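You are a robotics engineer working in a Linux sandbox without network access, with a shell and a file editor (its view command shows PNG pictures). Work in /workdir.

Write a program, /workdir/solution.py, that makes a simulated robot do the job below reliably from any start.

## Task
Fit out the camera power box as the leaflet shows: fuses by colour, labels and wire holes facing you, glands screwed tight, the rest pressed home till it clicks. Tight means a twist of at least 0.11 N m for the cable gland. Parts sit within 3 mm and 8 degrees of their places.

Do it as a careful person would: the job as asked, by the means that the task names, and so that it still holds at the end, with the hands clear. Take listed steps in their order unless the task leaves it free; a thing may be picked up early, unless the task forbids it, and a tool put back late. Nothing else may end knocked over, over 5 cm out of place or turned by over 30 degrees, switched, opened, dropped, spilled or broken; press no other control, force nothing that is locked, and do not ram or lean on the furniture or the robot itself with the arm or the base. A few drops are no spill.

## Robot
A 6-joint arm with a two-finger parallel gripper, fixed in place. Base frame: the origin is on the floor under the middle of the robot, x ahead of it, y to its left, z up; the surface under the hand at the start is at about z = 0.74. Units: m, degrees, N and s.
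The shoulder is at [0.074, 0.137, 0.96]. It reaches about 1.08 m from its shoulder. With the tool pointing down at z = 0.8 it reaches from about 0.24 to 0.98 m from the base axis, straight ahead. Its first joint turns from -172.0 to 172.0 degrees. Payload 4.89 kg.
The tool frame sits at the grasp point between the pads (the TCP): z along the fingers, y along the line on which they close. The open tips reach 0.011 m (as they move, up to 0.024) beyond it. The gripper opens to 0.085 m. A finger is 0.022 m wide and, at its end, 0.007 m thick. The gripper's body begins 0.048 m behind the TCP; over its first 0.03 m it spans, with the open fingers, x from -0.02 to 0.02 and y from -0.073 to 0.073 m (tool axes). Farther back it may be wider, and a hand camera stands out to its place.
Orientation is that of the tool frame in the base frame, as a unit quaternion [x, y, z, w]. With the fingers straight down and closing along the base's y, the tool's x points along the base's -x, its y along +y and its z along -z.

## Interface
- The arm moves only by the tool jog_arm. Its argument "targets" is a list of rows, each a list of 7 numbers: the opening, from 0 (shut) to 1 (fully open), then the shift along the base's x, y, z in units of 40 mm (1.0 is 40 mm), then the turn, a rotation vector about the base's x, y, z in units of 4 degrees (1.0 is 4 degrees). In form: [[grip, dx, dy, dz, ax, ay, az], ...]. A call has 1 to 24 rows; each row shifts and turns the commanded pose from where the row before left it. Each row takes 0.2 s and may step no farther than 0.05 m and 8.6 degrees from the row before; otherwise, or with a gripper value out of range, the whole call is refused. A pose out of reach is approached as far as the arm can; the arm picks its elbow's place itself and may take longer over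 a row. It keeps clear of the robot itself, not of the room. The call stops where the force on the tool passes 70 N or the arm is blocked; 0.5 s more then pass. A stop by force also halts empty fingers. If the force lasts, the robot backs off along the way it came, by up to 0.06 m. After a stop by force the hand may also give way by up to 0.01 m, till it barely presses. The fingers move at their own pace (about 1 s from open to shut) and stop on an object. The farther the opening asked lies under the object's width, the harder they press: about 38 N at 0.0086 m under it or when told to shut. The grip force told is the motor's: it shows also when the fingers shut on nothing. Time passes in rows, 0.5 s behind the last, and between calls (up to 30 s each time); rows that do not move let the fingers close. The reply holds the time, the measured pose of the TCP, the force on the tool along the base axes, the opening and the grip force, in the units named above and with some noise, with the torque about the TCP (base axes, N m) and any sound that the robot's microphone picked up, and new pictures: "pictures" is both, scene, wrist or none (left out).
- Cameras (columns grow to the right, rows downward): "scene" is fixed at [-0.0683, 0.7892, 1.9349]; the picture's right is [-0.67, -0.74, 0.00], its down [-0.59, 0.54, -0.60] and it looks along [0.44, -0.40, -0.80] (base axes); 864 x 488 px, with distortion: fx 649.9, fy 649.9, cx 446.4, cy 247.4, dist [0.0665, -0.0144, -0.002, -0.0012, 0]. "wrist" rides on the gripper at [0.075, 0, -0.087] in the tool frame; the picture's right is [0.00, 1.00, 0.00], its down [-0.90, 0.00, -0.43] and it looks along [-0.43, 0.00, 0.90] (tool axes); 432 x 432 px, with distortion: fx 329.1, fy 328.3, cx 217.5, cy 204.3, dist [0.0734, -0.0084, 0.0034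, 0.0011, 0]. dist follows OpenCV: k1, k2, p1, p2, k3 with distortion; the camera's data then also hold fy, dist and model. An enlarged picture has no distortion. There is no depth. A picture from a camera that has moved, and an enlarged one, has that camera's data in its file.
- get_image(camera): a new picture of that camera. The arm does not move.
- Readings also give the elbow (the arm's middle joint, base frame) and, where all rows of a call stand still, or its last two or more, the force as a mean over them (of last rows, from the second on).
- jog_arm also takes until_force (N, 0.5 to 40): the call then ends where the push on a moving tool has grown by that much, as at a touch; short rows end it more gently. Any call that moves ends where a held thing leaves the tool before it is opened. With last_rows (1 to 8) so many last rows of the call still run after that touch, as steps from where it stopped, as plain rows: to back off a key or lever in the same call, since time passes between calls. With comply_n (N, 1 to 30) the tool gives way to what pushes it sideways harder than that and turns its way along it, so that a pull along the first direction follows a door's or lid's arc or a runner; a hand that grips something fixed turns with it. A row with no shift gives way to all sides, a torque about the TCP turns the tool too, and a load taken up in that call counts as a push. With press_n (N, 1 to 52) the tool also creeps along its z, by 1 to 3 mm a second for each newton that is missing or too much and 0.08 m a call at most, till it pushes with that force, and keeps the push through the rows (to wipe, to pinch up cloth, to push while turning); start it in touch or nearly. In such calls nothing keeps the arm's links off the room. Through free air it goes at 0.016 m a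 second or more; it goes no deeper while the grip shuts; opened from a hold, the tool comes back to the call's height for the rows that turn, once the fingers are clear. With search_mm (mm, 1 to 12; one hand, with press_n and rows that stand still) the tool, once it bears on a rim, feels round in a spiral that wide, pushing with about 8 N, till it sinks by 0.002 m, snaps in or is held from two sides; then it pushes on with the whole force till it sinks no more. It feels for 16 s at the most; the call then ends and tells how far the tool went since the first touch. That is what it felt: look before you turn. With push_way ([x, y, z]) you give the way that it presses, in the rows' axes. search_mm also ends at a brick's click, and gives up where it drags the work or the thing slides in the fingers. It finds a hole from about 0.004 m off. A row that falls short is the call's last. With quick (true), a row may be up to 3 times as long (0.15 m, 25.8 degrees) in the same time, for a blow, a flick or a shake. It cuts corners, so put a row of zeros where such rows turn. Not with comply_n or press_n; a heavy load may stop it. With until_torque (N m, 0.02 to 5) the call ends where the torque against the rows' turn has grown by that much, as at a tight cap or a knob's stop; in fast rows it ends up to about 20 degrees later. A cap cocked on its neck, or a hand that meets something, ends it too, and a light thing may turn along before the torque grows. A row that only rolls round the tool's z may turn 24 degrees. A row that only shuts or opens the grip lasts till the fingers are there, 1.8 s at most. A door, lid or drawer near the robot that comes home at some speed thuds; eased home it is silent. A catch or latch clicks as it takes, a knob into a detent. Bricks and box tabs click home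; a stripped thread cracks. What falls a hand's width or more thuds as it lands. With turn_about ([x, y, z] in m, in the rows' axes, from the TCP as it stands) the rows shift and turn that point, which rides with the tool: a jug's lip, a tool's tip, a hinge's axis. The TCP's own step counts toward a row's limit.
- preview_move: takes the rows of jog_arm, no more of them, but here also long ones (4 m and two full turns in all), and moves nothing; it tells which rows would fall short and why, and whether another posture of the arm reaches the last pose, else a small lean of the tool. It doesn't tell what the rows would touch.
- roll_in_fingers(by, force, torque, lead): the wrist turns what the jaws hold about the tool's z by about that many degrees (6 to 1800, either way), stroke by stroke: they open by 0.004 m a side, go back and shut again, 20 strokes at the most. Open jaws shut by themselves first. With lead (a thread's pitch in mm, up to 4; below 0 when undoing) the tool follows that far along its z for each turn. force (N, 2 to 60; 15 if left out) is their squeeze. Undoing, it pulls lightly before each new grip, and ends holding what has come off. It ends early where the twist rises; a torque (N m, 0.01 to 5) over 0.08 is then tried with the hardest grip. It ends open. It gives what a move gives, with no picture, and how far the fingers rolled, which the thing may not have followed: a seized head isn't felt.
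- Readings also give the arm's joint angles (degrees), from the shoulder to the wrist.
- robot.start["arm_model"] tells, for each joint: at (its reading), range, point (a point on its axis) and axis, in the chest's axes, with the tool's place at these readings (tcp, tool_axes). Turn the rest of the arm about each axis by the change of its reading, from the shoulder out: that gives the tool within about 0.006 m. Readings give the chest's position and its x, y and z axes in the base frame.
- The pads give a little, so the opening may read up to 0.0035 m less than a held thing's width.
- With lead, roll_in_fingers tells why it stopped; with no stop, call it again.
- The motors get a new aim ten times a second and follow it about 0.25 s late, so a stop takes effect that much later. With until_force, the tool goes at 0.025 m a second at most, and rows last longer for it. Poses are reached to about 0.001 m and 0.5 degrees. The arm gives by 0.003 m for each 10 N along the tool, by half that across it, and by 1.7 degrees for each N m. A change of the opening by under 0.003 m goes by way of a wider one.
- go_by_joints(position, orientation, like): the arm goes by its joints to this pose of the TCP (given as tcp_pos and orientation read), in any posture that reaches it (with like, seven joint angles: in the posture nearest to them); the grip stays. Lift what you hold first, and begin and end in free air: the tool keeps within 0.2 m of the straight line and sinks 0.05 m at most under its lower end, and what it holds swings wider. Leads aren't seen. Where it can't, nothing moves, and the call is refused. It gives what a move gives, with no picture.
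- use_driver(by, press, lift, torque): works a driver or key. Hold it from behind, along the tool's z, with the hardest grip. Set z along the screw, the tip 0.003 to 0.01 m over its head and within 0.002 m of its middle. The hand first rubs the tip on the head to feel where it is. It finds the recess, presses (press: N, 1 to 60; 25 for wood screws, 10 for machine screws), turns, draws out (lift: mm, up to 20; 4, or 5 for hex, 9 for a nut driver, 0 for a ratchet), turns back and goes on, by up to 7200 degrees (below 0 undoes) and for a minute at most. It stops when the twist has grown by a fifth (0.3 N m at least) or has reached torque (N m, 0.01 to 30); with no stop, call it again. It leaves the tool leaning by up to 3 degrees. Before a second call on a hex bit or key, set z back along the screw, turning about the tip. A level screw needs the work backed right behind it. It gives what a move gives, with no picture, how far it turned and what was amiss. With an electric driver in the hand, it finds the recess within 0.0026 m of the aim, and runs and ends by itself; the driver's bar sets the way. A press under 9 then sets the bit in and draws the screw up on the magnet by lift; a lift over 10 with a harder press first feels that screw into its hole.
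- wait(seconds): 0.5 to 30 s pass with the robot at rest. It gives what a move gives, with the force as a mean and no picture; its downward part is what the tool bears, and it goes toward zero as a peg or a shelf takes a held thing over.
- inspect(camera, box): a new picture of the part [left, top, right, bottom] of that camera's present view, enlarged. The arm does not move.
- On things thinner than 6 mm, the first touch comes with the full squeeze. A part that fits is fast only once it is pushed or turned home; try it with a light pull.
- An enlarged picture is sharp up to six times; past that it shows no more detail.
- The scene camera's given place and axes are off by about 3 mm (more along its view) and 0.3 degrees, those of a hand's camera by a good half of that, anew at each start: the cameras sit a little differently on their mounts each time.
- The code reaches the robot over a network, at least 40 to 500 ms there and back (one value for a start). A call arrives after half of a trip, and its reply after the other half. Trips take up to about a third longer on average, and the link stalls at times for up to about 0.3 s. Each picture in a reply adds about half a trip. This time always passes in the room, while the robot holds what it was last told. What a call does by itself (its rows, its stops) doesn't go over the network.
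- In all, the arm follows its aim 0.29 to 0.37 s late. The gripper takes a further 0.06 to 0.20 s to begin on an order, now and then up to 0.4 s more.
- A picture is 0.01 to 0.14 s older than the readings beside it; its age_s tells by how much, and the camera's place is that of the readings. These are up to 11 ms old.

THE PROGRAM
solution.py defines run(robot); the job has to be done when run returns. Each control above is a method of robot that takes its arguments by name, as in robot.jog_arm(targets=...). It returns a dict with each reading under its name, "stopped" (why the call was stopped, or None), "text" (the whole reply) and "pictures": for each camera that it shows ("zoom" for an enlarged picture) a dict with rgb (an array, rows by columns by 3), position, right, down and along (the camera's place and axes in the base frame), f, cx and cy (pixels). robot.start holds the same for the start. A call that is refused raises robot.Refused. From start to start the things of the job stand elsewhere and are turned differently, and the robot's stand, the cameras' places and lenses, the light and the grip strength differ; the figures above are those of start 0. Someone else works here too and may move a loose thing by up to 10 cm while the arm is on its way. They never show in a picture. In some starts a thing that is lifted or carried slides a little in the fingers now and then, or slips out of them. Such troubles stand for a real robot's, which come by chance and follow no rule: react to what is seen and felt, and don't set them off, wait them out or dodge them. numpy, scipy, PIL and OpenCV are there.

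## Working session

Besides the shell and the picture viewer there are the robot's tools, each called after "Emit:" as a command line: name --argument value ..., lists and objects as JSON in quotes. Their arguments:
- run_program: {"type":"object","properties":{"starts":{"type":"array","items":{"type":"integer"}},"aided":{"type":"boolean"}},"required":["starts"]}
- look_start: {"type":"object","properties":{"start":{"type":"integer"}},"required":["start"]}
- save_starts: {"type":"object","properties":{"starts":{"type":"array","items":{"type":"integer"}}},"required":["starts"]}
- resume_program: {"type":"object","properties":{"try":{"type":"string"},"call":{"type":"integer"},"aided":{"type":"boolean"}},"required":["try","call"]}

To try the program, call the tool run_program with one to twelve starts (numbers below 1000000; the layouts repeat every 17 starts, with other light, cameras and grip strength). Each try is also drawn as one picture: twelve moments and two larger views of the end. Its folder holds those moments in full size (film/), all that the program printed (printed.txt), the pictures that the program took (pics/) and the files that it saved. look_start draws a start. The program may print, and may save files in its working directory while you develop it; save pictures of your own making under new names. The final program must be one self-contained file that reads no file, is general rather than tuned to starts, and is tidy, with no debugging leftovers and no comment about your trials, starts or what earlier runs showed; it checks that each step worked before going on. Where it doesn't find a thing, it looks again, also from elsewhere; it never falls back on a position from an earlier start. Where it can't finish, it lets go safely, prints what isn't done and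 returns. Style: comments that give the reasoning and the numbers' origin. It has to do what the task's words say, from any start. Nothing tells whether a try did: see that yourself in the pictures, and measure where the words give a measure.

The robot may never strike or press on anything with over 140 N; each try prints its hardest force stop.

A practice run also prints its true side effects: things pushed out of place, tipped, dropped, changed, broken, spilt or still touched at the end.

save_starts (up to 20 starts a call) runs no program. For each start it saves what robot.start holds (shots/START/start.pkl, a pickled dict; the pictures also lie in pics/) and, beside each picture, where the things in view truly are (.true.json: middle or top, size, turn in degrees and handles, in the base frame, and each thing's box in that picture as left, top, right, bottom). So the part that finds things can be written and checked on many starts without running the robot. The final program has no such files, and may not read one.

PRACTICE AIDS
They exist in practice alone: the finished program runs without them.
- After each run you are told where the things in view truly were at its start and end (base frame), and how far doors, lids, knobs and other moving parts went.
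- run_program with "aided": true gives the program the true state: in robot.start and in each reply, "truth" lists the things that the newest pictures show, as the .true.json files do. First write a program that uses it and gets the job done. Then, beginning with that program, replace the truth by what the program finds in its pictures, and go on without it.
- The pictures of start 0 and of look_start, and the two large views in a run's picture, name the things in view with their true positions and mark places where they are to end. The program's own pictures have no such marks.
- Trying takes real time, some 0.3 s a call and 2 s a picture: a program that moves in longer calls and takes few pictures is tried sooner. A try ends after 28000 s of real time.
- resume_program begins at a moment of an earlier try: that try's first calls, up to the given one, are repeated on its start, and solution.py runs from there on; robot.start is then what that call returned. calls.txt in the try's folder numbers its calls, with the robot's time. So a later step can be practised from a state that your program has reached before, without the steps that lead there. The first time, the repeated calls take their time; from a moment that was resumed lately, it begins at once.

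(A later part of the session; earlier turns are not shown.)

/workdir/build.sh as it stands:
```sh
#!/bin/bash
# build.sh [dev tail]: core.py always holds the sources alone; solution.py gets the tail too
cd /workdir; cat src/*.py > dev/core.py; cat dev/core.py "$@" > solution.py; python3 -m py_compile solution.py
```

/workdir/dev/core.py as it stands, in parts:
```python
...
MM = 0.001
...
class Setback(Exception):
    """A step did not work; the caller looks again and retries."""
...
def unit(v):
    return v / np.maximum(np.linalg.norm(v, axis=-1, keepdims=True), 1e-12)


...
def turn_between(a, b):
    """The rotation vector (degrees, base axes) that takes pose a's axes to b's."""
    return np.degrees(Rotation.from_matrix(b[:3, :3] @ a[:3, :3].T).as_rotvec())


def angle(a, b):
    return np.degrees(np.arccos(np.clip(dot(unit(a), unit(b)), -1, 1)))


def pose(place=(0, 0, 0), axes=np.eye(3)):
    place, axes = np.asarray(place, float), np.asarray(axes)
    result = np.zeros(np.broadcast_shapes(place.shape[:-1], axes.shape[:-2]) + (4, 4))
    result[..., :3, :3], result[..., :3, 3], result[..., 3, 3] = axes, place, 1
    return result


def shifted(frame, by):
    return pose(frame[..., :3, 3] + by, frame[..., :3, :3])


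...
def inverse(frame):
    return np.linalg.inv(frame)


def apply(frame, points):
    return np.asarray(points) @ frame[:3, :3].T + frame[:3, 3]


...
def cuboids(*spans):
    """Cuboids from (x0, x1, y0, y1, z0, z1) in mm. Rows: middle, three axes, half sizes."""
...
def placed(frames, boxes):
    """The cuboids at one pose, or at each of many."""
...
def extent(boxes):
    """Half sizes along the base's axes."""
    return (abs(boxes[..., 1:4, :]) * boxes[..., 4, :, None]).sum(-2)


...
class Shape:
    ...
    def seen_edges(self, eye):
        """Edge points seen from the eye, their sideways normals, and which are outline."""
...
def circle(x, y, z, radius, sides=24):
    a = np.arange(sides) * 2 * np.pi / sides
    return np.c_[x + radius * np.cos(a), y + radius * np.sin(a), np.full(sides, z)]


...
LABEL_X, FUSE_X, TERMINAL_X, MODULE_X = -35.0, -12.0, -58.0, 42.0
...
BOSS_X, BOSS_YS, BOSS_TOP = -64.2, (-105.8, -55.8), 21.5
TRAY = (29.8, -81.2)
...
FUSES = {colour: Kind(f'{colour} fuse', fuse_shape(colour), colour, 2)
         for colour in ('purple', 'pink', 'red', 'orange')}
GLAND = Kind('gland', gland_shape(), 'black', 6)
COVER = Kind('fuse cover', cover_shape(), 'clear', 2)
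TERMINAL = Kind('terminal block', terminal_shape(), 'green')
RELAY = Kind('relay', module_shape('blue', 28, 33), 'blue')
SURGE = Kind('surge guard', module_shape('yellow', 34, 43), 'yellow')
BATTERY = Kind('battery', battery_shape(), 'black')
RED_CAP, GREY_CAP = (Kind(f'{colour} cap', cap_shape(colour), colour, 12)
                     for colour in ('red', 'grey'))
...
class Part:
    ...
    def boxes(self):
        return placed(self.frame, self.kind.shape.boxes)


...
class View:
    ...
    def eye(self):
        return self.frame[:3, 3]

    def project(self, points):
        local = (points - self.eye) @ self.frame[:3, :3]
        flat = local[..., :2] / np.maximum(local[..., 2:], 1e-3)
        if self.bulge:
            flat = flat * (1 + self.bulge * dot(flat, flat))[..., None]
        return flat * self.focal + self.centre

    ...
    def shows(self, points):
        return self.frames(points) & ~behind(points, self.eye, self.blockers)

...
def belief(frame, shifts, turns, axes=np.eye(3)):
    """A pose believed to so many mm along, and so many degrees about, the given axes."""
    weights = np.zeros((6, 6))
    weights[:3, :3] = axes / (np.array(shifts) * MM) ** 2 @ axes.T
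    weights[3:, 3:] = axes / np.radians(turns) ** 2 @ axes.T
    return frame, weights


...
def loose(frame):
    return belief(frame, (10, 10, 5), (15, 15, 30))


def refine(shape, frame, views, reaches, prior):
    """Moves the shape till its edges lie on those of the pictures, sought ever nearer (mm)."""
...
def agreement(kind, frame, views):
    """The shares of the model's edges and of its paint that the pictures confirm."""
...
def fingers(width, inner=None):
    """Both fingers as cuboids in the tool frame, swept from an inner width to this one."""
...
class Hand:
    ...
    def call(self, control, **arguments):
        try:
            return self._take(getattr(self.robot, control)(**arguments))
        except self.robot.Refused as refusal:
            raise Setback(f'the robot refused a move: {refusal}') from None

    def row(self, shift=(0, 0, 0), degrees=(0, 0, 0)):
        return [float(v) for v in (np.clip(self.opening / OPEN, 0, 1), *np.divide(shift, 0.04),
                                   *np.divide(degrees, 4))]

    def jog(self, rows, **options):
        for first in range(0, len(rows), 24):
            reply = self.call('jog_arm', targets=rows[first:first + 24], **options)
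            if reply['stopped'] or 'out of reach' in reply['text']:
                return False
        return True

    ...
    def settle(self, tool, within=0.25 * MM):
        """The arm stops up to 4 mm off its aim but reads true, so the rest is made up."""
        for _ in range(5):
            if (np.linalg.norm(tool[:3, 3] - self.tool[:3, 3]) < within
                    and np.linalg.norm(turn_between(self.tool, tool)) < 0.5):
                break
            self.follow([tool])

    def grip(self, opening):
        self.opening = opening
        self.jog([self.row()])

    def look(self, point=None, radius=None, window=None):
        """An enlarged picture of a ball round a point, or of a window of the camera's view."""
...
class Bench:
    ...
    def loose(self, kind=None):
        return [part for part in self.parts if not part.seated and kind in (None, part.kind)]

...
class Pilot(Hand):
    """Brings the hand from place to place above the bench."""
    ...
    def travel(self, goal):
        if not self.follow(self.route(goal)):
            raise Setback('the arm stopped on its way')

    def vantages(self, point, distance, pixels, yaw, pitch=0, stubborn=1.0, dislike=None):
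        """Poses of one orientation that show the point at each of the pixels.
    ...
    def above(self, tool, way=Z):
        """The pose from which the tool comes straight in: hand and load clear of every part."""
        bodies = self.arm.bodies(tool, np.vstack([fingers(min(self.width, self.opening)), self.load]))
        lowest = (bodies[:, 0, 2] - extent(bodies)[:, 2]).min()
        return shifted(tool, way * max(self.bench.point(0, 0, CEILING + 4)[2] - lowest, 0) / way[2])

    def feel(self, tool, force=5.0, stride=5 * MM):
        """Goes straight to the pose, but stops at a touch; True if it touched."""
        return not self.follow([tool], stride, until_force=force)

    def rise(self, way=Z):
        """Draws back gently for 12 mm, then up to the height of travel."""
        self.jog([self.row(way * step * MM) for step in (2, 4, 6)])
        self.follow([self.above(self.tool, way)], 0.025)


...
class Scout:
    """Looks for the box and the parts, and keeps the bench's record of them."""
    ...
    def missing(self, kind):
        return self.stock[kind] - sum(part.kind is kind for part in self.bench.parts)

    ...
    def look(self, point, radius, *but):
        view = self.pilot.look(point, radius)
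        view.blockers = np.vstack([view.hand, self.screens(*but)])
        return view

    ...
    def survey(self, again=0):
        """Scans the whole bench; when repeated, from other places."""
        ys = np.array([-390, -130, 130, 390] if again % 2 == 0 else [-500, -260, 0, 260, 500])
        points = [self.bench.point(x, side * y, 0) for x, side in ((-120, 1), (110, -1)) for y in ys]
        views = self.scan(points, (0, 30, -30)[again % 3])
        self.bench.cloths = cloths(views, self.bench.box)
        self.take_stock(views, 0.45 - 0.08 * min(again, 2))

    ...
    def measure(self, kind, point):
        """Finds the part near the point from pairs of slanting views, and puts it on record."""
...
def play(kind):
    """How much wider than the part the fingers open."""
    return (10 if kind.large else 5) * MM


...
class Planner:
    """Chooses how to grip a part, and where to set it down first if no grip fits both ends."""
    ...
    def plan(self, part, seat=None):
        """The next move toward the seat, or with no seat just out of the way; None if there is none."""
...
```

```bash
cd /workdir && cat > src/70_handle.py <<'EOF'
# ------------------------------------------------------------- handling parts

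def free_way(tool):
    """The steepest way up that keeps in the plane of the pads."""
    closing = tool[:3, 1]
    return unit(Z - closing * closing[2])


def top_of(boxes):
    return (boxes[:, 0, 2] + extent(boxes)[:, 2]).max()


def bottom_of(boxes):
    return (boxes[:, 0, 2] - extent(boxes)[:, 2]).min()


class Handler:
    """Picks parts up, carries them and sets them down, checking each by eye."""

    def __init__(self, robot):
        self.pilot = Pilot(robot)
        self.scout = Scout(self.pilot)
        self.bench = self.scout.bench
        self.planner = Planner(self.pilot.arm, self.bench)
        self.held = None         # the pose of the gripped part in the tool's frame

    def look_at(self, part):
        return self.scout.look(part.middle, part.kind.shape.radius + 8 * MM, part)

    def recheck(self, part, views):
        """Takes one more picture of a lying part and corrects its pose by all so far."""
        views.append(self.look_at(part))
        frame = refine(part.kind.shape, part.frame, views, (2, 1.5, 1, 0.6),
                       belief(part.frame, (1, 1, 0.3), (1, 1, 4)))
        edges, paint = agreement(part.kind, frame, views[-1:])
        log('recheck', part, views[-1], frame, edges, paint)
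        if edges + paint < 1.1:
            raise Setback(f'the {part.kind.name} is not where it was')
        part.frame = frame

    def pick(self, part, grip):
        pilot, views = self.pilot, []
        pilot.opening = grip.width + play(part.kind)
        tool = part.frame @ grip.hold
        way = free_way(tool)
        hover = (top_of(part.boxes) + 3 * MM - bottom_of(placed(tool, fingers(grip.width)[:2]))) / way[2]
        pilot.travel(pilot.above(tool, way))
        self.recheck(part, views)
        for height in (hover, 0):
            tool = shifted(part.frame @ grip.hold, way * height)
            if pilot.feel(tool):
                raise Setback(f'the fingers met something on their way to the {part.kind.name}')
            pilot.settle(tool, 0.5 * MM if height else 0.25 * MM)
            self.recheck(part, views)
        self.held = inverse(pilot.tool) @ part.frame
        pilot.grip(grip.width - 9 * MM)
        if abs(pilot.width + 1.5 * MM - grip.width) > 3 * MM:
            raise Setback(f'the fingers did not close on the {part.kind.name}')
        pilot.load = placed(self.held, part.kind.shape.boxes)
        pilot.rise(way)
        self.check_hold(part)

    def check_hold(self, part):
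        """Measures how the part sits in the fingers."""
        pilot, kind = self.pilot, part.kind
        part.frame = pilot.tool @ self.held
        views = [self.look_at(part)]
        frame = refine(kind.shape, part.frame, views, (2, 1.5, 1, 0.6, 0.4),
                       belief(part.frame, (0.5, 0.5, 0.5), (1, 5, 1), pilot.tool[:3, :3]))
        edges, paint = agreement(kind, frame, views)
        log('hold', part, views[-1], frame, edges, paint)
        if edges + paint < 1.1:
            raise Setback(f'the {kind.name} has slipped')
        part.frame, self.held = frame, inverse(pilot.tool) @ frame

    def bring(self, part, frame):
        """Carries the part to a pose just over where it is to go."""
        pilot = self.pilot
        pilot.travel(pilot.above(frame @ inverse(self.held)))
        self.check_hold(part)
        if pilot.feel(frame @ inverse(self.held)):
            raise Setback(f'the {part.kind.name} met something on its way down')
        self.check_hold(part)
        pilot.settle(frame @ inverse(self.held), 0.15 * MM)

    def let_go(self, part):
        pilot = self.pilot
        pilot.grip(pilot.width + 1.5 * MM + play(part.kind))
        self.held, pilot.load = None, cuboids()
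        pilot.rise(free_way(pilot.tool))

    def set_down(self, part, frame):
        pilot = self.pilot
        self.bring(part, shifted(frame, 3 * MM * Z))
        pilot.feel(shifted(frame @ inverse(self.held), -1 * MM * Z), 2.0, 1 * MM)
        part.frame = frame
        self.let_go(part)


EOF
cat > dev/devlog.py <<'EOF'
# dev: log() that writes to the try's log and keeps overlays
import sys,pickle,os,traceback; sys.path.insert(0,'/workdir/dev'); from rec import Rec
np.set_printoptions(precision=2,suppress=True,linewidth=200)
class D: robot=None; h=None; n=0; start=int(os.getcwd().split('start')[-1].split('_')[0]) if 'start' in os.getcwd() else 0
def log(*a):
    if len(a)>2 and isinstance(a[2],View):
        tag,part,view,frame=a[:4]; D.n+=1; tool=D.pilot.tool
        im=np.uint8(view.rgb)[:,:,::-1].copy(); p,_,c=part.kind.shape.seen_edges(apply(inverse(frame),view.eye)); p=apply(frame,p)
        for (u,v) in view.project(p[view.shows(p)]): cv2.circle(im,(int(round(u*8)),int(round(v*8))),8,(0,255,255),-1,cv2.LINE_AA,3)
        os.makedirs('ov',exist_ok=True); cv2.imwrite(f'ov/{D.robot.n:04d}_{tag}.jpg',im)
        d=(apply(frame,part.kind.shape.middle)-part.middle)@tool[:3,:3]/MM
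        a=(tag,part.kind.name,f'#{D.robot.n}','d',d,'r',turn_between(part.frame,frame)@tool[:3,:3],np.array(a[4:]))
    D.robot.log(*a)
_pi=Pilot.__init__
def _init(s,robot): D.pilot=s; _pi(s,robot)
Pilot.__init__=_init
EOF
cat > dev/tail_exp1.py <<'EOF'
def run(robot):
    robot=D.robot=Rec(robot); h=Handler(robot); p=h.pilot; b=h.bench; sc=h.scout
    sc.survey(); log('SURVEY done',{k.name:sc.missing(k) for k in sc.stock if sc.missing(k)},[k.name for k in sc.fuse_kinds])
    print('missing',{k.name:sc.missing(k) for k in sc.stock if sc.missing(k)},robot.n,p.reply['time_s'])
    pickle.dump(dict(box=b.box,corr=p.correction,white=p.white,parts=[(q.kind.name,q.frame) for q in b.parts],n=robot.n,cloths=b.cloths),open('state.pkl','wb'))
    J=dict(g=(GLAND,(BOSS_X,BOSS_YS[0],14.5),7),f=(FUSES['purple'],(FUSE_X,108,14.7),6.5),o=(FUSES['orange'],(FUSE_X,81,14.7),6.5),c=(COVER,(FUSE_X,54,9.3),25),t=(TERMINAL,(TERMINAL_X,108,10.5),6.8),r=(RELAY,(42,104,10.2),6.8),s=(SURGE,(42,6.5,10.2),6.8),b=(BATTERY,(*TRAY,3),21.4),k=(RED_CAP,(TRAY[0]+33,TRAY[1],55),7.5))
    for key in ('gt','fc','bk','rg','fs','tr')[D.start%6]:
        kind,at,depth=J[key]; seat=b.box@pose(np.array(at)*MM)
        try:
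            part=b.loose(kind)[0]
            for n in range(4):
                m=h.planner.plan(part,seat); log('MOVE',kind.name,m.final,m.grip.cost,angle((part.frame@m.grip.hold)[:3,2],-Z),angle((m.target@m.grip.hold)[:3,2],-Z),m.grip.hold[:3,3]/MM)
                h.pick(part,m.grip)
                if m.final: break
                h.set_down(part,m.target); b.parts.remove(part); part=sc.measure(kind,part.middle); log('after set down',(part.frame-m.target)[:3,3]/MM,turn_between(m.target,part.frame))
            h.bring(part,shifted(m.target,Z*(depth+3)*MM))
            def at_(tag): log(tag,apply(inverse(seat),(p.tool@h.held)[:3,3])/MM,p.force,p.sounds)
            p.call('wait',seconds=0.5); at_('HOVER'); f0=p.force
            p.feel(shifted(m.target@inverse(h.held),-2*MM*Z),2.5,1*MM); at_('TOUCH'); h.check_hold(part)
            if kind is GLAND:
                for _ in range(3):
                    r=p.call('roll_in_fingers',by=1080,lead=1.5,torque=0.16,force=15); at_('ROLL'); log(r['text'][-400:]); h.look_at(part)
                    if r['stopped']: break
                h.held=None; p.load=cuboids(); p.rise()
            else:
                p.sounds=''
                for i in range(30):
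                    p.jog([p.row(-Z*1*MM),p.row(),p.row()]); at_('STEP')
                    if abs(p.force-f0)[2]>(20 if p.sounds else 40): break
                h.check_hold(part)
                p.jog([p.row(Z*abs(p.force-f0)[2]*.3*MM),p.row(),p.row()]); at_('BACK')
                for i in range(2): p.jog([p.row(Z*.6*MM),p.row(),p.row()]); at_('PULL')
                h.let_go(part)
            b.parts.remove(part); vs=[]; part.frame=m.target
            for tool in p.vantages(part.middle,0.24,[(60,175),(372,175)],0)+p.vantages(part.middle,0.24,[(216,130)],0,-35):
                p.travel(tool); vs.append(h.look_at(part))
            f=refine(kind.shape,m.target,vs,(3,2,1.5,1,.6),loose(m.target)); log('seated',part,vs[-1],f,*agreement(kind,f,vs)); log('SEATED',kind.name,apply(inverse(b.box),f[:3,3])/MM,turn_between(m.target,f)); part.frame=f; part.seated=True; b.parts.append(part)
            print(kind.name,apply(inverse(seat),f[:3,3])/MM,p.sounds[:30])
        except Exception as e:
            log(traceback.format_exc()); print(kind.name,repr(e)); break
EOF
./build.sh dev/devlog.py dev/tail_exp1.py
```

```text
(no output)
```

Emit:
run_program --starts '[0,1,2,3,4,5,6,7,8,9,10,11]'

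```text
start 0: the program ran to its end; ended at 309 s after 158 calls; force stops 0; side effects: none; picture: runs/007_start0/film.png
truly, at the start (base frame, m): standby battery middle [0.463, -0.197, 0.778], turned 5.0 degrees; purple blade fuse middle [0.445, 0.32, 0.751], turned 6.0 degrees; green terminal block middle [0.776, 0.525, 0.748], turned -2.0 degrees; orange blade fuse middle [0.605, 0.478, 0.751], turned -126.0 degrees; green terminal block middle [0.414, 0.38, 0.751], turned 165.0 degrees; red blade fuse middle [0.459, 0.388, 0.751], turned -30.0 degrees; green terminal block middle [0.478, 0.499, 0.759], turned -100.0 degrees; purple blade fuse middle [0.588, 0.437, 0.751], turned -76.0 degrees; green terminal block middle [0.473, 0.348, 0.759], turned -12.0 degrees; pink blade fuse middle [0.475, 0.455, 0.751], turned -151.0 degrees; green terminal block middle [0.409, 0.503, 0.751], turned -86.0 degrees; plug-in relay middle [0.606, 0.385, 0.764], turned -6.0 degrees; plug-in relay middle [0.504, 0.643, 0.756], turned -31.0 degrees; surge guard middle [0.655, 0.619, 0.761], turned -74.0 degrees; fuse cover middle [0.7, 0.44, 0.762], turned -90.0 degrees; red terminal cap middle [0.584, -0.027, 0.755], turned 35.0 degrees
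truly, at the end (base frame, m): standby battery middle [0.463, -0.197, 0.778], turned 5.0 degrees; purple blade fuse middle [0.445, 0.32, 0.751], turned 7.0 degrees; green terminal block middle [0.776, 0.525, 0.748], turned -2.0 degrees; orange blade fuse middle [0.605, 0.478, 0.751], turned -124.0 degrees; green terminal block middle [0.414, 0.38, 0.751], turned 165.0 degrees; red blade fuse middle [0.459, 0.388, 0.751], turned -24.0 degrees; green terminal block middle [0.478, 0.499, 0.759], turned -100.0 degrees; purple blade fuse middle [0.588, 0.437, 0.751], turned 180.0 degrees; green terminal block middle [0.473, 0.348, 0.759], turned -12.0 degrees; pink blade fuse middle [0.475, 0.455, 0.751], turned -151.0 degrees; green terminal block middle [0.409, 0.503, 0.751], turned -86.0 degrees; plug-in relay middle [0.606, 0.385, 0.764], turned -6.0 degrees; plug-in relay middle [0.504, 0.643, 0.756], turned -31.0 degrees; surge guard middle [0.655, 0.619, 0.761], turned -74.0 degrees; fuse cover middle [0.7, 0.44, 0.762], turned -90.0 degrees; cable gland middle [0.592, -0.097, 0.763], turned 51.0 degrees
missing {} 120 168.6
gland Setback('the arm stopped on its way')

start 1: the program ran to its end; ended at 265 s after 183 calls; force stops 0; side effects: psu case is still touched; psu fuse0 is still touched; picture: runs/007_start1/film.png
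truly, at the start (base frame, m): standby battery middle [0.501, -0.058, 0.778], turned -108.0 degrees; purple blade fuse middle [0.502, 0.472, 0.751], turned -32.0 degrees; green terminal block middle [0.602, 0.405, 0.759], turned -30.0 degrees; orange blade fuse middle [0.58, 0.497, 0.751], turned -47.0 degrees; green terminal block middle [0.592, 0.436, 0.759], turned 95.0 degrees; red blade fuse middle [0.532, 0.372, 0.751], turned -127.0 degrees; green terminal block middle [0.51, 0.199, 0.759], turned 79.0 degrees; purple blade fuse middle [0.47, 0.55, 0.743], turned -86.0 degrees; green terminal block middle [0.462, 0.228, 0.751], turned 145.0 degrees; pink blade fuse middle [0.554, 0.423, 0.758], turned 21.0 degrees; green terminal block middle [0.864, 0.173, 0.751], turned -113.0 degrees; plug-in relay middle [0.454, 0.391, 0.754], turned 55.0 degrees; plug-in relay middle [0.657, 0.389, 0.764], turned -172.0 degrees; surge guard middle [0.598, 0.592, 0.761], turned 21.0 degrees; fuse cover middle [0.75, 0.44, 0.762], turned -90.0 degrees; red terminal cap middle [0.717, -0.167, 0.755], turned 179.0 degrees
truly, at the end (base frame, m): standby battery middle [0.501, -0.058, 0.778], turned -108.0 degrees; purple blade fuse middle [0.644, 0.287, 0.771], turned 90.0 degrees; green terminal block middle [0.602, 0.405, 0.759], turned -30.0 degrees; orange blade fuse middle [0.58, 0.497, 0.751], turned -54.0 degrees; green terminal block middle [0.592, 0.436, 0.759], turned 95.0 degrees; red blade fuse middle [0.532, 0.372, 0.751], turned -126.0 degrees; green terminal block middle [0.51, 0.199, 0.759], turned 79.0 degrees; purple blade fuse middle [0.47, 0.55, 0.743], turned -86.0 degrees; green terminal block middle [0.462, 0.228, 0.751], turned 145.0 degrees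; pink blade fuse middle [0.56, 0.426, 0.751], turned 16.0 degrees; green terminal block middle [0.864, 0.173, 0.751], turned -113.0 degrees; plug-in relay middle [0.454, 0.391, 0.754], turned 55.0 degrees; plug-in relay middle [0.657, 0.389, 0.764], turned -172.0 degrees; surge guard middle [0.598, 0.592, 0.761], turned 21.0 degrees; fuse cover middle [0.75, 0.44, 0.762], turned -90.0 degrees; red terminal cap middle [0.717, -0.167, 0.755], turned 179.0 degrees
missing {} 120 173.2
purple fuse Setback('the purple fuse has slipped')

start 2: the program ran to its end; ended at 540 s after 330 calls; force stops 0; side effects: none; picture: runs/007_start2/film.png
truly, at the start (base frame, m): standby battery middle [0.562, -0.18, 0.778], turned 63.0 degrees; purple blade fuse middle [0.601, 0.37, 0.751], turned -165.0 degrees; green terminal block middle [0.644, 0.539, 0.747], turned 12.0 degrees; orange blade fuse middle [0.539, 0.495, 0.751], turned 58.0 degrees; green terminal block middle [0.508, 0.299, 0.759], turned 172.0 degrees; red blade fuse middle [0.577, 0.288, 0.751], turned 31.0 degrees; green terminal block middle [0.564, 0.544, 0.751], turned 120.0 degrees; purple blade fuse middle [0.526, 0.437, 0.751], turned 112.0 degrees; green terminal block middle [0.462, 0.37, 0.751], turned -143.0 degrees; pink blade fuse middle [0.515, 0.466, 0.751], turned -66.0 degrees; green terminal block middle [0.615, 0.416, 0.759], turned 2.0 degrees; plug-in relay middle [0.512, 0.362, 0.764], turned -128.0 degrees; plug-in relay middle [0.519, 0.116, 0.764], turned -93.0 degrees; surge guard middle [0.639, 0.573, 0.761], turned -81.0 degrees; fuse cover middle [0.774, 0.474, 0.762], turned -168.0 degrees; cable gland middle [0.646, -0.147, 0.764], turned 95.0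 degrees
truly, at the end (base frame, m): standby battery middle [0.685, 0.048, 0.784], turned -90.0 degrees; purple blade fuse middle [0.601, 0.37, 0.751], turned -165.0 degrees; green terminal block middle [0.644, 0.539, 0.747], turned 12.0 degrees; orange blade fuse middle [0.539, 0.495, 0.751], turned 64.0 degrees; green terminal block middle [0.508, 0.299, 0.759], turned 172.0 degrees; red blade fuse middle [0.577, 0.288, 0.751], turned 33.0 degrees; green terminal block middle [0.564, 0.544, 0.751], turned 120.0 degrees; purple blade fuse middle [0.526, 0.437, 0.751], turned 119.0 degrees; green terminal block middle [0.462, 0.37, 0.751], turned -143.0 degrees; pink blade fuse middle [0.515, 0.466, 0.751], turned -73.0 degrees; green terminal block middle [0.615, 0.416, 0.758], turned 0.0 degrees; plug-in relay middle [0.512, 0.362, 0.764], turned -128.0 degrees; plug-in relay middle [0.519, 0.116, 0.764], turned -93.0 degrees; surge guard middle [0.639, 0.573, 0.761], turned -81.0 degrees; fuse cover middle [0.774, 0.474, 0.762], turned -168.0 degrees; red terminal cap middle [0.718, 0.048, 0.813], turned 66.0 degrees
missing {} 153 270.7
battery [-0.02 -0.02  3.08] 
red cap [0.26 0.72 2.97]

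start 3: the program ran to its end; ended at 482 s after 251 calls; force stops 0; side effects: none; picture: runs/007_start3/film.png
truly, at the start (base frame, m): standby battery middle [0.591, -0.02, 0.778], turned -156.0 degrees; purple blade fuse middle [0.569, 0.442, 0.759], turned 134.0 degrees; green terminal block middle [0.625, 0.347, 0.759], turned -90.0 degrees; orange blade fuse middle [0.582, 0.555, 0.751], turned -99.0 degrees; green terminal block middle [0.458, 0.303, 0.751], turned -168.0 degrees; red blade fuse middle [0.469, 0.426, 0.743], turned 105.0 degrees; green terminal block middle [0.584, 0.367, 0.759], turned -54.0 degrees; purple blade fuse middle [0.468, 0.597, 0.743], turned 14.0 degrees; green terminal block middle [0.594, 0.508, 0.759], turned -128.0 degrees; pink blade fuse middle [0.52, 0.448, 0.751], turned -121.0 degrees; green terminal block middle [0.526, 0.351, 0.759], turned -1.0 degrees; plug-in relay middle [0.464, 0.507, 0.756], turned 159.0 degrees; plug-in relay middle [0.647, 0.644, 0.75], turned -106.0 degrees; surge guard middle [0.626, 0.591, 0.75], turned -161.0 degrees; fuse cover middle [0.75, 0.44, 0.762], turned -90.0 degrees; red terminal cap middle [0.543, -0.118, 0.755], turned -15.0 degrees
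truly, at the end (base frame, m): standby battery middle [0.591, -0.02, 0.778], turned -157.0 degrees; purple blade fuse middle [0.578, 0.436, 0.751], turned 139.0 degrees; green terminal block middle [0.641, 0.359, 0.755], turned -26.0 degrees; orange blade fuse middle [0.582, 0.555, 0.751], turned -97.0 degrees; green terminal block middle [0.458, 0.303, 0.751], turned -168.0 degrees; red blade fuse middle [0.469, 0.426, 0.743], turned 105.0 degrees; green terminal block middle [0.584, 0.367, 0.759], turned -54.0 degrees; purple blade fuse middle [0.468, 0.597, 0.743], turned 14.0 degrees; green terminal block middle [0.594, 0.508, 0.759], turned -129.0 degrees; pink blade fuse middle [0.52, 0.448, 0.751], turned -120.0 degrees; green terminal block middle [0.526, 0.351, 0.759], turned -1.0 degrees; plug-in relay middle [0.707, 0.229, 0.778], turned -105.0 degrees; plug-in relay middle [0.647, 0.644, 0.75], turned -106.0 degrees; surge guard middle [0.626, 0.591, 0.75], turned -161.0 degrees; fuse cover middle [0.751, 0.441, 0.762], turned -90.0 degrees; red terminal cap middle [0.543, -0.118, 0.755], turned -16.0 degrees
missing {} 133 222.6
relay [1.02 0.85 0.19] 
gland Setback('the arm stopped on its way')

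start 4: the program ran to its end; ended at 284 s after 221 calls; force stops 0; side effects: psu case is still touched; psu fuse3 is still touched; picture: runs/007_start4/film.png
truly, at the start (base frame, m): standby battery middle [0.621, -0.193, 0.774], turned 121.0 degrees; purple blade fuse middle [0.596, 0.483, 0.751], turned -71.0 degrees; green terminal block middle [0.505, 0.583, 0.759], turned -93.0 degrees; orange blade fuse middle [0.55, 0.679, 0.743], turned -46.0 degrees; green terminal block middle [0.462, 0.539, 0.751], turned -65.0 degrees; red blade fuse middle [0.521, 0.453, 0.751], turned -47.0 degrees; green terminal block middle [0.465, 0.174, 0.751], turned 71.0 degrees; purple blade fuse middle [0.46, 0.597, 0.743], turned -28.0 degrees; green terminal block middle [0.498, 0.666, 0.751], turned 123.0 degrees; pink blade fuse middle [0.513, 0.512, 0.751], turned 141.0 degrees; green terminal block middle [0.638, 0.518, 0.759], turned -73.0 degrees; plug-in relay middle [0.471, 0.4, 0.756], turned -69.0 degrees; plug-in relay middle [0.791, 0.277, 0.764], turned -91.0 degrees; surge guard middle [0.521, 0.395, 0.769], turned 147.0 degrees; fuse cover middle [0.682, 0.701, 0.754], turned 108.0 degrees; red terminal cap middle [0.561, -0.027, 0.755], turned 31.0 degrees
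truly, at the end (base frame, m): standby battery middle [0.621, -0.193, 0.774], turned 121.0 degrees; purple blade fuse middle [0.596, 0.483, 0.751], turned -75.0 degrees; green terminal block middle [0.505, 0.583, 0.759], turned -93.0 degrees; orange blade fuse middle [0.55, 0.679, 0.743], turned -46.0 degrees; green terminal block middle [0.462, 0.539, 0.751], turned -65.0 degrees; red blade fuse middle [0.521, 0.453, 0.751], turned -53.0 degrees; green terminal block middle [0.465, 0.174, 0.751], turned 71.0 degrees; purple blade fuse middle [0.644, 0.337, 0.771], turned 90.0 degrees; green terminal block middle [0.498, 0.666, 0.751], turned 123.0 degrees; pink blade fuse middle [0.513, 0.512, 0.751], turned 148.0 degrees; green terminal block middle [0.638, 0.518, 0.759], turned -73.0 degrees; plug-in relay middle [0.471, 0.4, 0.756], turned -69.0 degrees; plug-in relay middle [0.791, 0.277, 0.764], turned -91.0 degrees; surge guard middle [0.521, 0.395, 0.769], turned 147.0 degrees; fuse cover middle [0.682, 0.701, 0.754], turned 108.0 degrees; red terminal cap middle [0.561, -0.027, 0.755], turned 31.0 degrees
missing {} 120 147.2
purple fuse Setback('the purple fuse has slipped')

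start 5: the program ran to its end; ended at 366 s after 271 calls; force stops 0; side effects: none; picture: runs/007_start5/film.png
truly, at the start (base frame, m): standby battery middle [0.551, -0.124, 0.778], turned 56.0 degrees; purple blade fuse middle [0.509, 0.349, 0.751], turned -71.0 degrees; green terminal block middle [0.589, 0.496, 0.759], turned -70.0 degrees; orange blade fuse middle [0.517, 0.427, 0.751], turned 158.0 degrees; green terminal block middle [0.475, 0.542, 0.751], turned 150.0 degrees; red blade fuse middle [0.577, 0.288, 0.751], turned 35.0 degrees; green terminal block middle [0.785, 0.12, 0.759], turned -124.0 degrees; purple blade fuse middle [0.472, 0.489, 0.743], turned 57.0 degrees; green terminal block middle [0.647, 0.302, 0.759], turned -88.0 degrees; pink blade fuse middle [0.547, 0.379, 0.751], turned -28.0 degrees; green terminal block middle [0.519, 0.087, 0.759], turned -135.0 degrees; plug-in relay middle [0.526, 0.499, 0.764], turned -129.0 degrees; plug-in relay middle [0.458, 0.242, 0.754], turned 180.0 degrees; surge guard middle [0.593, 0.368, 0.769], turned 12.0 degrees; fuse cover middle [0.75, 0.39, 0.762], turned -90.0 degrees; red terminal cap middle [0.468, 0.064, 0.747], turned -115.0 degrees
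truly, at the end (base frame, m): standby battery middle [0.551, -0.124, 0.778], turned 56.0 degrees; purple blade fuse middle [0.509, 0.349, 0.751], turned -71.0 degrees; green terminal block middle [0.589, 0.496, 0.759], turned -70.0 degrees; orange blade fuse middle [0.517, 0.427, 0.751], turned 158.0 degrees; green terminal block middle [0.475, 0.542, 0.751], turned 150.0 degrees; red blade fuse middle [0.577, 0.288, 0.751], turned 35.0 degrees; green terminal block middle [0.785, 0.12, 0.759], turned -124.0 degrees; purple blade fuse middle [0.472, 0.489, 0.743], turned 57.0 degrees; green terminal block middle [0.598, 0.237, 0.769], turned -90.0 degrees; pink blade fuse middle [0.547, 0.379, 0.751], turned -28.0 degrees; green terminal block middle [0.519, 0.087, 0.759], turned -135.0 degrees; plug-in relay middle [0.698, 0.234, 0.774], turned -91.0 degrees; plug-in relay middle [0.458, 0.242, 0.754], turned 180.0 degrees; surge guard middle [0.593, 0.368, 0.769], turned 12.0 degrees; fuse cover middle [0.75, 0.39, 0.762], turned -90.0 degrees; red terminal cap middle [0.468, 0.064, 0.747], turned -115.0 degrees
missing {'grey cap': 1} 126 180.9
terminal block [0.91 0.2  0.07] 
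relay [ 0.88  1.34 -0.  ]

start 6: the program ran to its end; ended at 287 s after 157 calls; force stops 0; side effects: none; picture: runs/007_start6/film.png
truly, at the start (base frame, m): standby battery middle [0.845, -0.059, 0.777], turned 69.0 degrees; purple blade fuse middle [0.661, 0.544, 0.751], turned 117.0 degrees; green terminal block middle [0.56, 0.438, 0.751], turned 28.0 degrees; orange blade fuse middle [0.683, 0.672, 0.751], turned -99.0 degrees; green terminal block middle [0.557, 0.563, 0.751], turned 139.0 degrees; red blade fuse middle [0.603, 0.474, 0.751], turned 52.0 degrees; green terminal block middle [0.631, 0.382, 0.759], turned -116.0 degrees; purple blade fuse middle [0.627, 0.672, 0.751], turned -96.0 degrees; green terminal block middle [0.628, 0.509, 0.759], turned 165.0 degrees; pink blade fuse middle [0.581, 0.643, 0.743], turned 51.0 degrees; green terminal block middle [0.616, 0.645, 0.759], turned 83.0 degrees; plug-in relay middle [0.779, 0.784, 0.756], turned 3.0 degrees; plug-in relay middle [0.574, 0.748, 0.756], turned 90.0 degrees; surge guard middle [0.77, 0.571, 0.769], turned 17.0 degrees; fuse cover middle [0.85, 0.59, 0.762], turned -90.0 degrees; red terminal cap middle [0.571, 0.248, 0.747], turned 22.0 degrees
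truly, at the end (base frame, m): standby battery middle [0.845, -0.06, 0.777], turned 69.0 degrees; purple blade fuse middle [0.661, 0.544, 0.751], turned 119.0 degrees; green terminal block middle [0.56, 0.438, 0.751], turned 28.0 degrees; orange blade fuse middle [0.683, 0.672, 0.751], turned -101.0 degrees; green terminal block middle [0.557, 0.563, 0.751], turned 139.0 degrees; red blade fuse middle [0.603, 0.474, 0.751], turned 53.0 degrees; green terminal block middle [0.631, 0.382, 0.759], turned -116.0 degrees; purple blade fuse middle [0.627, 0.672, 0.751], turned -98.0 degrees; green terminal block middle [0.628, 0.509, 0.759], turned 165.0 degrees; pink blade fuse middle [0.581, 0.643, 0.743], turned 51.0 degrees; green terminal block middle [0.616, 0.645, 0.759], turned 83.0 degrees; plug-in relay middle [0.779, 0.784, 0.756], turned 3.0 degrees; plug-in relay middle [0.574, 0.748, 0.756], turned 90.0 degrees; surge guard middle [0.77, 0.571, 0.769], turned 17.0 degrees; fuse cover middle [0.85, 0.59, 0.762], turned -90.0 degrees; red terminal cap middle [0.571, 0.248, 0.747], turned 22.0 degrees
missing {} 120 158.9
gland Setback('the arm stopped on its way')

start 7: the program ran to its end; ended at 180 s after 150 calls; force stops 0; side effects: psu fuse3 is still touched; picture: runs/007_start7/film.png
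truly, at the start (base frame, m): standby battery middle [0.507, -0.021, 0.778], turned -61.0 degrees; purple blade fuse middle [0.53, 0.456, 0.751], turned -55.0 degrees; green terminal block middle [0.583, 0.685, 0.751], turned 67.0 degrees; orange blade fuse middle [0.595, 0.621, 0.751], turned 41.0 degrees; green terminal block middle [0.522, 0.696, 0.751], turned 179.0 degrees; red blade fuse middle [0.609, 0.515, 0.755], turned -8.0 degrees; green terminal block middle [0.657, 0.631, 0.759], turned 3.0 degrees; purple blade fuse middle [0.56, 0.587, 0.759], turned -90.0 degrees; green terminal block middle [0.514, 0.426, 0.759], turned -107.0 degrees; pink blade fuse middle [0.461, 0.507, 0.743], turned 169.0 degrees; green terminal block middle [0.65, 0.467, 0.759], turned -63.0 degrees; plug-in relay middle [0.5, 0.643, 0.764], turned -62.0 degrees; plug-in relay middle [0.473, 0.42, 0.756], turned -174.0 degrees; surge guard middle [0.511, 0.557, 0.769], turned -62.0 degrees; fuse cover middle [0.771, 0.629, 0.762], turned 165.0 degrees; red terminal cap middle [0.555, 0.084, 0.755], turned -19.0 degrees
truly, at the end (base frame, m): standby battery middle [0.507, -0.021, 0.778], turned -61.0 degrees; purple blade fuse middle [0.53, 0.456, 0.751], turned -56.0 degrees; green terminal block middle [0.583, 0.685, 0.751], turned 67.0 degrees; orange blade fuse middle [0.595, 0.621, 0.751], turned 42.0 degrees; green terminal block middle [0.522, 0.696, 0.751], turned 179.0 degrees; red blade fuse middle [0.609, 0.515, 0.755], turned -8.0 degrees; green terminal block middle [0.657, 0.631, 0.759], turned 3.0 degrees; purple blade fuse middle [0.559, 0.586, 0.833], turned -90.0 degrees; green terminal block middle [0.514, 0.426, 0.759], turned -107.0 degrees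; pink blade fuse middle [0.461, 0.507, 0.743], turned 169.0 degrees; green terminal block middle [0.65, 0.467, 0.759], turned -63.0 degrees; plug-in relay middle [0.5, 0.643, 0.764], turned -62.0 degrees; plug-in relay middle [0.473, 0.42, 0.756], turned -174.0 degrees; surge guard middle [0.511, 0.557, 0.769], turned -62.0 degrees; fuse cover middle [0.771, 0.629, 0.762], turned 165.0 degrees; red terminal cap middle [0.555, 0.084, 0.755], turned -19.0 degrees
missing {} 132 161.6
purple fuse Setback('the purple fuse has slipped')

start 8: the program ran to its end; ended at 434 s after 271 calls; force stops 0; side effects: none; picture: runs/007_start8/film.png
truly, at the start (base frame, m): standby battery middle [0.626, 0.011, 0.778], turned 121.0 degrees; purple blade fuse middle [0.619, 0.392, 0.751], turned -62.0 degrees; green terminal block middle [0.687, 0.44, 0.759], turned 51.0 degrees; orange blade fuse middle [0.678, 0.626, 0.743], turned -121.0 degrees; green terminal block middle [0.556, 0.49, 0.751], turned 138.0 degrees; red blade fuse middle [0.62, 0.468, 0.751], turned 117.0 degrees; green terminal block middle [0.565, 0.414, 0.751], turned 114.0 degrees; purple blade fuse middle [0.561, 0.544, 0.743], turned 148.0 degrees; green terminal block middle [0.63, 0.321, 0.759], turned 1.0 degrees; pink blade fuse middle [0.67, 0.511, 0.758], turned -179.0 degrees; green terminal block middle [0.611, 0.269, 0.759], turned 174.0 degrees; plug-in relay middle [0.74, 0.678, 0.756], turned -172.0 degrees; plug-in relay middle [0.85, 0.596, 0.764], turned 159.0 degrees; surge guard middle [0.678, 0.56, 0.769], turned -155.0 degrees; fuse cover middle [0.85, 0.49, 0.762], turned -90.0 degrees; red terminal cap middle [0.571, 0.171, 0.747], turned -72.0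 degrees
truly, at the end (base frame, m): standby battery middle [0.786, 0.148, 0.784], turned -90.0 degrees; purple blade fuse middle [0.619, 0.392, 0.751], turned -72.0 degrees; green terminal block middle [0.687, 0.44, 0.759], turned 51.0 degrees; orange blade fuse middle [0.678, 0.626, 0.743], turned -121.0 degrees; green terminal block middle [0.556, 0.49, 0.751], turned 138.0 degrees; red blade fuse middle [0.62, 0.468, 0.751], turned 126.0 degrees; green terminal block middle [0.565, 0.414, 0.751], turned 114.0 degrees; purple blade fuse middle [0.561, 0.544, 0.743], turned 148.0 degrees; green terminal block middle [0.63, 0.321, 0.759], turned 1.0 degrees; pink blade fuse middle [0.67, 0.511, 0.758], turned -179.0 degrees; green terminal block middle [0.611, 0.269, 0.759], turned 174.0 degrees; plug-in relay middle [0.74, 0.678, 0.756], turned -172.0 degrees; plug-in relay middle [0.85, 0.596, 0.764], turned 159.0 degrees; surge guard middle [0.678, 0.56, 0.769], turned -155.0 degrees; fuse cover middle [0.85, 0.49, 0.762], turned -90.0 degrees; red terminal cap middle [0.818, 0.148, 0.813], turned -66.0 degrees
missing {} 129 211.3
battery [ 0.02 -0.04  2.87] 
red cap [0.28 0.17 3.13]

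start 9: the program ran to its end; ended at 441 s after 240 calls; force stops 0; side effects: none; picture: runs/007_start9/film.png
truly, at the start (base frame, m): standby battery middle [0.768, -0.284, 0.77], turned 162.0 degrees; purple blade fuse middle [0.622, 0.33, 0.751], turned 115.0 degrees; green terminal block middle [0.569, 0.443, 0.751], turned -53.0 degrees; orange blade fuse middle [0.563, 0.515, 0.743], turned -43.0 degrees; green terminal block middle [0.602, 0.553, 0.759], turned 47.0 degrees; red blade fuse middle [0.61, 0.428, 0.751], turned 8.0 degrees; green terminal block middle [0.565, 0.277, 0.751], turned 5.0 degrees; purple blade fuse middle [0.625, 0.465, 0.751], turned 45.0 degrees; green terminal block middle [0.698, 0.44, 0.759], turned -169.0 degrees; pink blade fuse middle [0.595, 0.481, 0.751], turned -51.0 degrees; green terminal block middle [0.689, 0.538, 0.759], turned 169.0 degrees; plug-in relay middle [0.756, 0.574, 0.756], turned 14.0 degrees; plug-in relay middle [0.633, 0.636, 0.756], turned 76.0 degrees; surge guard middle [0.608, 0.38, 0.769], turned 158.0 degrees; fuse cover middle [0.85, 0.44, 0.762], turned -90.0 degrees; red terminal cap middle [0.828, -0.257, 0.747], turned 75.0 degrees
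truly, at the end (base frame, m): standby battery middle [0.768, -0.284, 0.77], turned 162.0 degrees; purple blade fuse middle [0.622, 0.33, 0.751], turned 117.0 degrees; green terminal block middle [0.569, 0.443, 0.751], turned -53.0 degrees; orange blade fuse middle [0.563, 0.515, 0.743], turned -43.0 degrees; green terminal block middle [0.602, 0.553, 0.759], turned 47.0 degrees; red blade fuse middle [0.61, 0.428, 0.751], turned 7.0 degrees; green terminal block middle [0.565, 0.277, 0.751], turned 5.0 degrees; purple blade fuse middle [0.625, 0.465, 0.751], turned 45.0 degrees; green terminal block middle [0.698, 0.44, 0.759], turned -169.0 degrees; pink blade fuse middle [0.595, 0.481, 0.751], turned -42.0 degrees; green terminal block middle [0.689, 0.538, 0.759], turned 169.0 degrees; plug-in relay middle [0.811, 0.322, 0.774], turned -94.0 degrees; plug-in relay middle [0.633, 0.636, 0.756], turned 76.0 degrees; surge guard middle [0.608, 0.38, 0.769], turned 158.0 degrees; fuse cover middle [0.85, 0.44, 0.762], turned -90.0 degrees; cable gland middle [0.691, 0.119, 0.779], turned 146.0 degrees
missing {} 124 191.2
relay [0.64 0.96 0.15] 
gland Setback('the arm stopped on its way')

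start 10: the program ran to its end; ended at 181 s after 145 calls; force stops 0; side effects: none; picture: runs/007_start10/film.png
truly, at the start (base frame, m): standby battery middle [0.511, -0.01, 0.778], turned 82.0 degrees; purple blade fuse middle [0.383, 0.488, 0.743], turned 23.0 degrees; green terminal block middle [0.366, 0.393, 0.751], turned -93.0 degrees; orange blade fuse middle [0.391, 0.595, 0.743], turned 98.0 degrees; green terminal block middle [0.401, 0.464, 0.759], turned -148.0 degrees; red blade fuse middle [0.486, 0.451, 0.751], turned -27.0 degrees; green terminal block middle [0.439, 0.616, 0.751], turned -33.0 degrees; purple blade fuse middle [0.442, 0.56, 0.751], turned -86.0 degrees; green terminal block middle [0.357, 0.441, 0.751], turned 167.0 degrees; pink blade fuse middle [0.363, 0.479, 0.743], turned 82.0 degrees; green terminal block middle [0.643, 0.621, 0.751], turned -111.0 degrees; plug-in relay middle [0.483, 0.602, 0.756], turned -55.0 degrees; plug-in relay middle [0.354, 0.231, 0.754], turned -20.0 degrees; surge guard middle [0.489, 0.405, 0.769], turned 102.0 degrees; fuse cover middle [0.65, 0.44, 0.762], turned -90.0 degrees; red terminal cap middle [0.405, 0.015, 0.755], turned -145.0 degrees
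truly, at the end (base frame, m): standby battery middle [0.511, -0.01, 0.778], turned 82.0 degrees; purple blade fuse middle [0.383, 0.488, 0.743], turned 23.0 degrees; green terminal block middle [0.366, 0.393, 0.751], turned -93.0 degrees; orange blade fuse middle [0.391, 0.595, 0.743], turned 98.0 degrees; green terminal block middle [0.401, 0.464, 0.759], turned -148.0 degrees; red blade fuse middle [0.486, 0.451, 0.751], turned -27.0 degrees; green terminal block middle [0.439, 0.616, 0.751], turned -33.0 degrees; purple blade fuse middle [0.442, 0.56, 0.751], turned -86.0 degrees; green terminal block middle [0.357, 0.441, 0.751], turned 167.0 degrees; pink blade fuse middle [0.363, 0.479, 0.743], turned 82.0 degrees; green terminal block middle [0.643, 0.621, 0.751], turned -111.0 degrees; plug-in relay middle [0.483, 0.602, 0.756], turned -55.0 degrees; plug-in relay middle [0.354, 0.231, 0.754], turned -20.0 degrees; surge guard middle [0.489, 0.405, 0.769], turned 102.0 degrees; fuse cover middle [0.65, 0.44, 0.762], turned -90.0 degrees; red terminal cap middle [0.405, 0.015, 0.755], turned -145.0 degrees
missing {} 145 180.4
purple fuse AttributeError("'NoneType' object has no attribute 'final'")

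start 11: the program ran to its end; ended at 375 s after 255 calls; force stops 0; side effects: none; picture: runs/007_start11/film.png
truly, at the start (base frame, m): standby battery middle [0.869, -0.158, 0.775], turned 22.0 degrees; purple blade fuse middle [0.547, 0.493, 0.751], turned -57.0 degrees; green terminal block middle [0.652, 0.42, 0.759], turned 136.0 degrees; orange blade fuse middle [0.621, 0.555, 0.751], turned -102.0 degrees; green terminal block middle [0.711, 0.531, 0.755], turned 29.0 degrees; red blade fuse middle [0.556, 0.437, 0.751], turned 164.0 degrees; green terminal block middle [0.617, 0.605, 0.759], turned 53.0 degrees; purple blade fuse middle [0.556, 0.557, 0.751], turned -87.0 degrees; green terminal block middle [0.556, 0.33, 0.759], turned -124.0 degrees; pink blade fuse middle [0.51, 0.461, 0.743], turned 32.0 degrees; green terminal block middle [0.65, 0.505, 0.759], turned 99.0 degrees; plug-in relay middle [0.526, 0.423, 0.756], turned 95.0 degrees; plug-in relay middle [0.707, 0.425, 0.764], turned 154.0 degrees; surge guard middle [0.651, 0.664, 0.761], turned -119.0 degrees; fuse cover middle [0.8, 0.49, 0.762], turned -90.0 degrees; cable gland middle [0.675, -0.043, 0.763], turned 50.0 degrees
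truly, at the end (base frame, m): purple blade fuse middle [0.547, 0.493, 0.751], turned -57.0 degrees; green terminal block middle [0.652, 0.42, 0.759], turned 136.0 degrees; orange blade fuse middle [0.622, 0.556, 0.751], turned -102.0 degrees; green terminal block middle [0.711, 0.531, 0.755], turned 29.0 degrees; red blade fuse middle [0.556, 0.437, 0.751], turned 164.0 degrees; green terminal block middle [0.617, 0.605, 0.759], turned 53.0 degrees; purple blade fuse middle [0.556, 0.557, 0.751], turned -87.0 degrees; green terminal block middle [0.648, 0.337, 0.77], turned -90.0 degrees; pink blade fuse middle [0.51, 0.461, 0.743], turned 32.0 degrees; green terminal block middle [0.65, 0.505, 0.759], turned 99.0 degrees; plug-in relay middle [0.748, 0.335, 0.774], turned -90.0 degrees; plug-in relay middle [0.707, 0.425, 0.764], turned 154.0 degrees; surge guard middle [0.651, 0.664, 0.761], turned -119.0 degrees; fuse cover middle [0.8, 0.49, 0.762], turned -90.0 degrees; cable gland middle [0.676, -0.043, 0.763], turned 50.0 degrees; grey terminal cap middle [0.557, -0.046, 0.755], turned -176.0 degrees
missing {} 116 172.3
terminal block [ 0.08 -0.27  0.37] 
relay [ 1.22  1.45 -0.07]
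```

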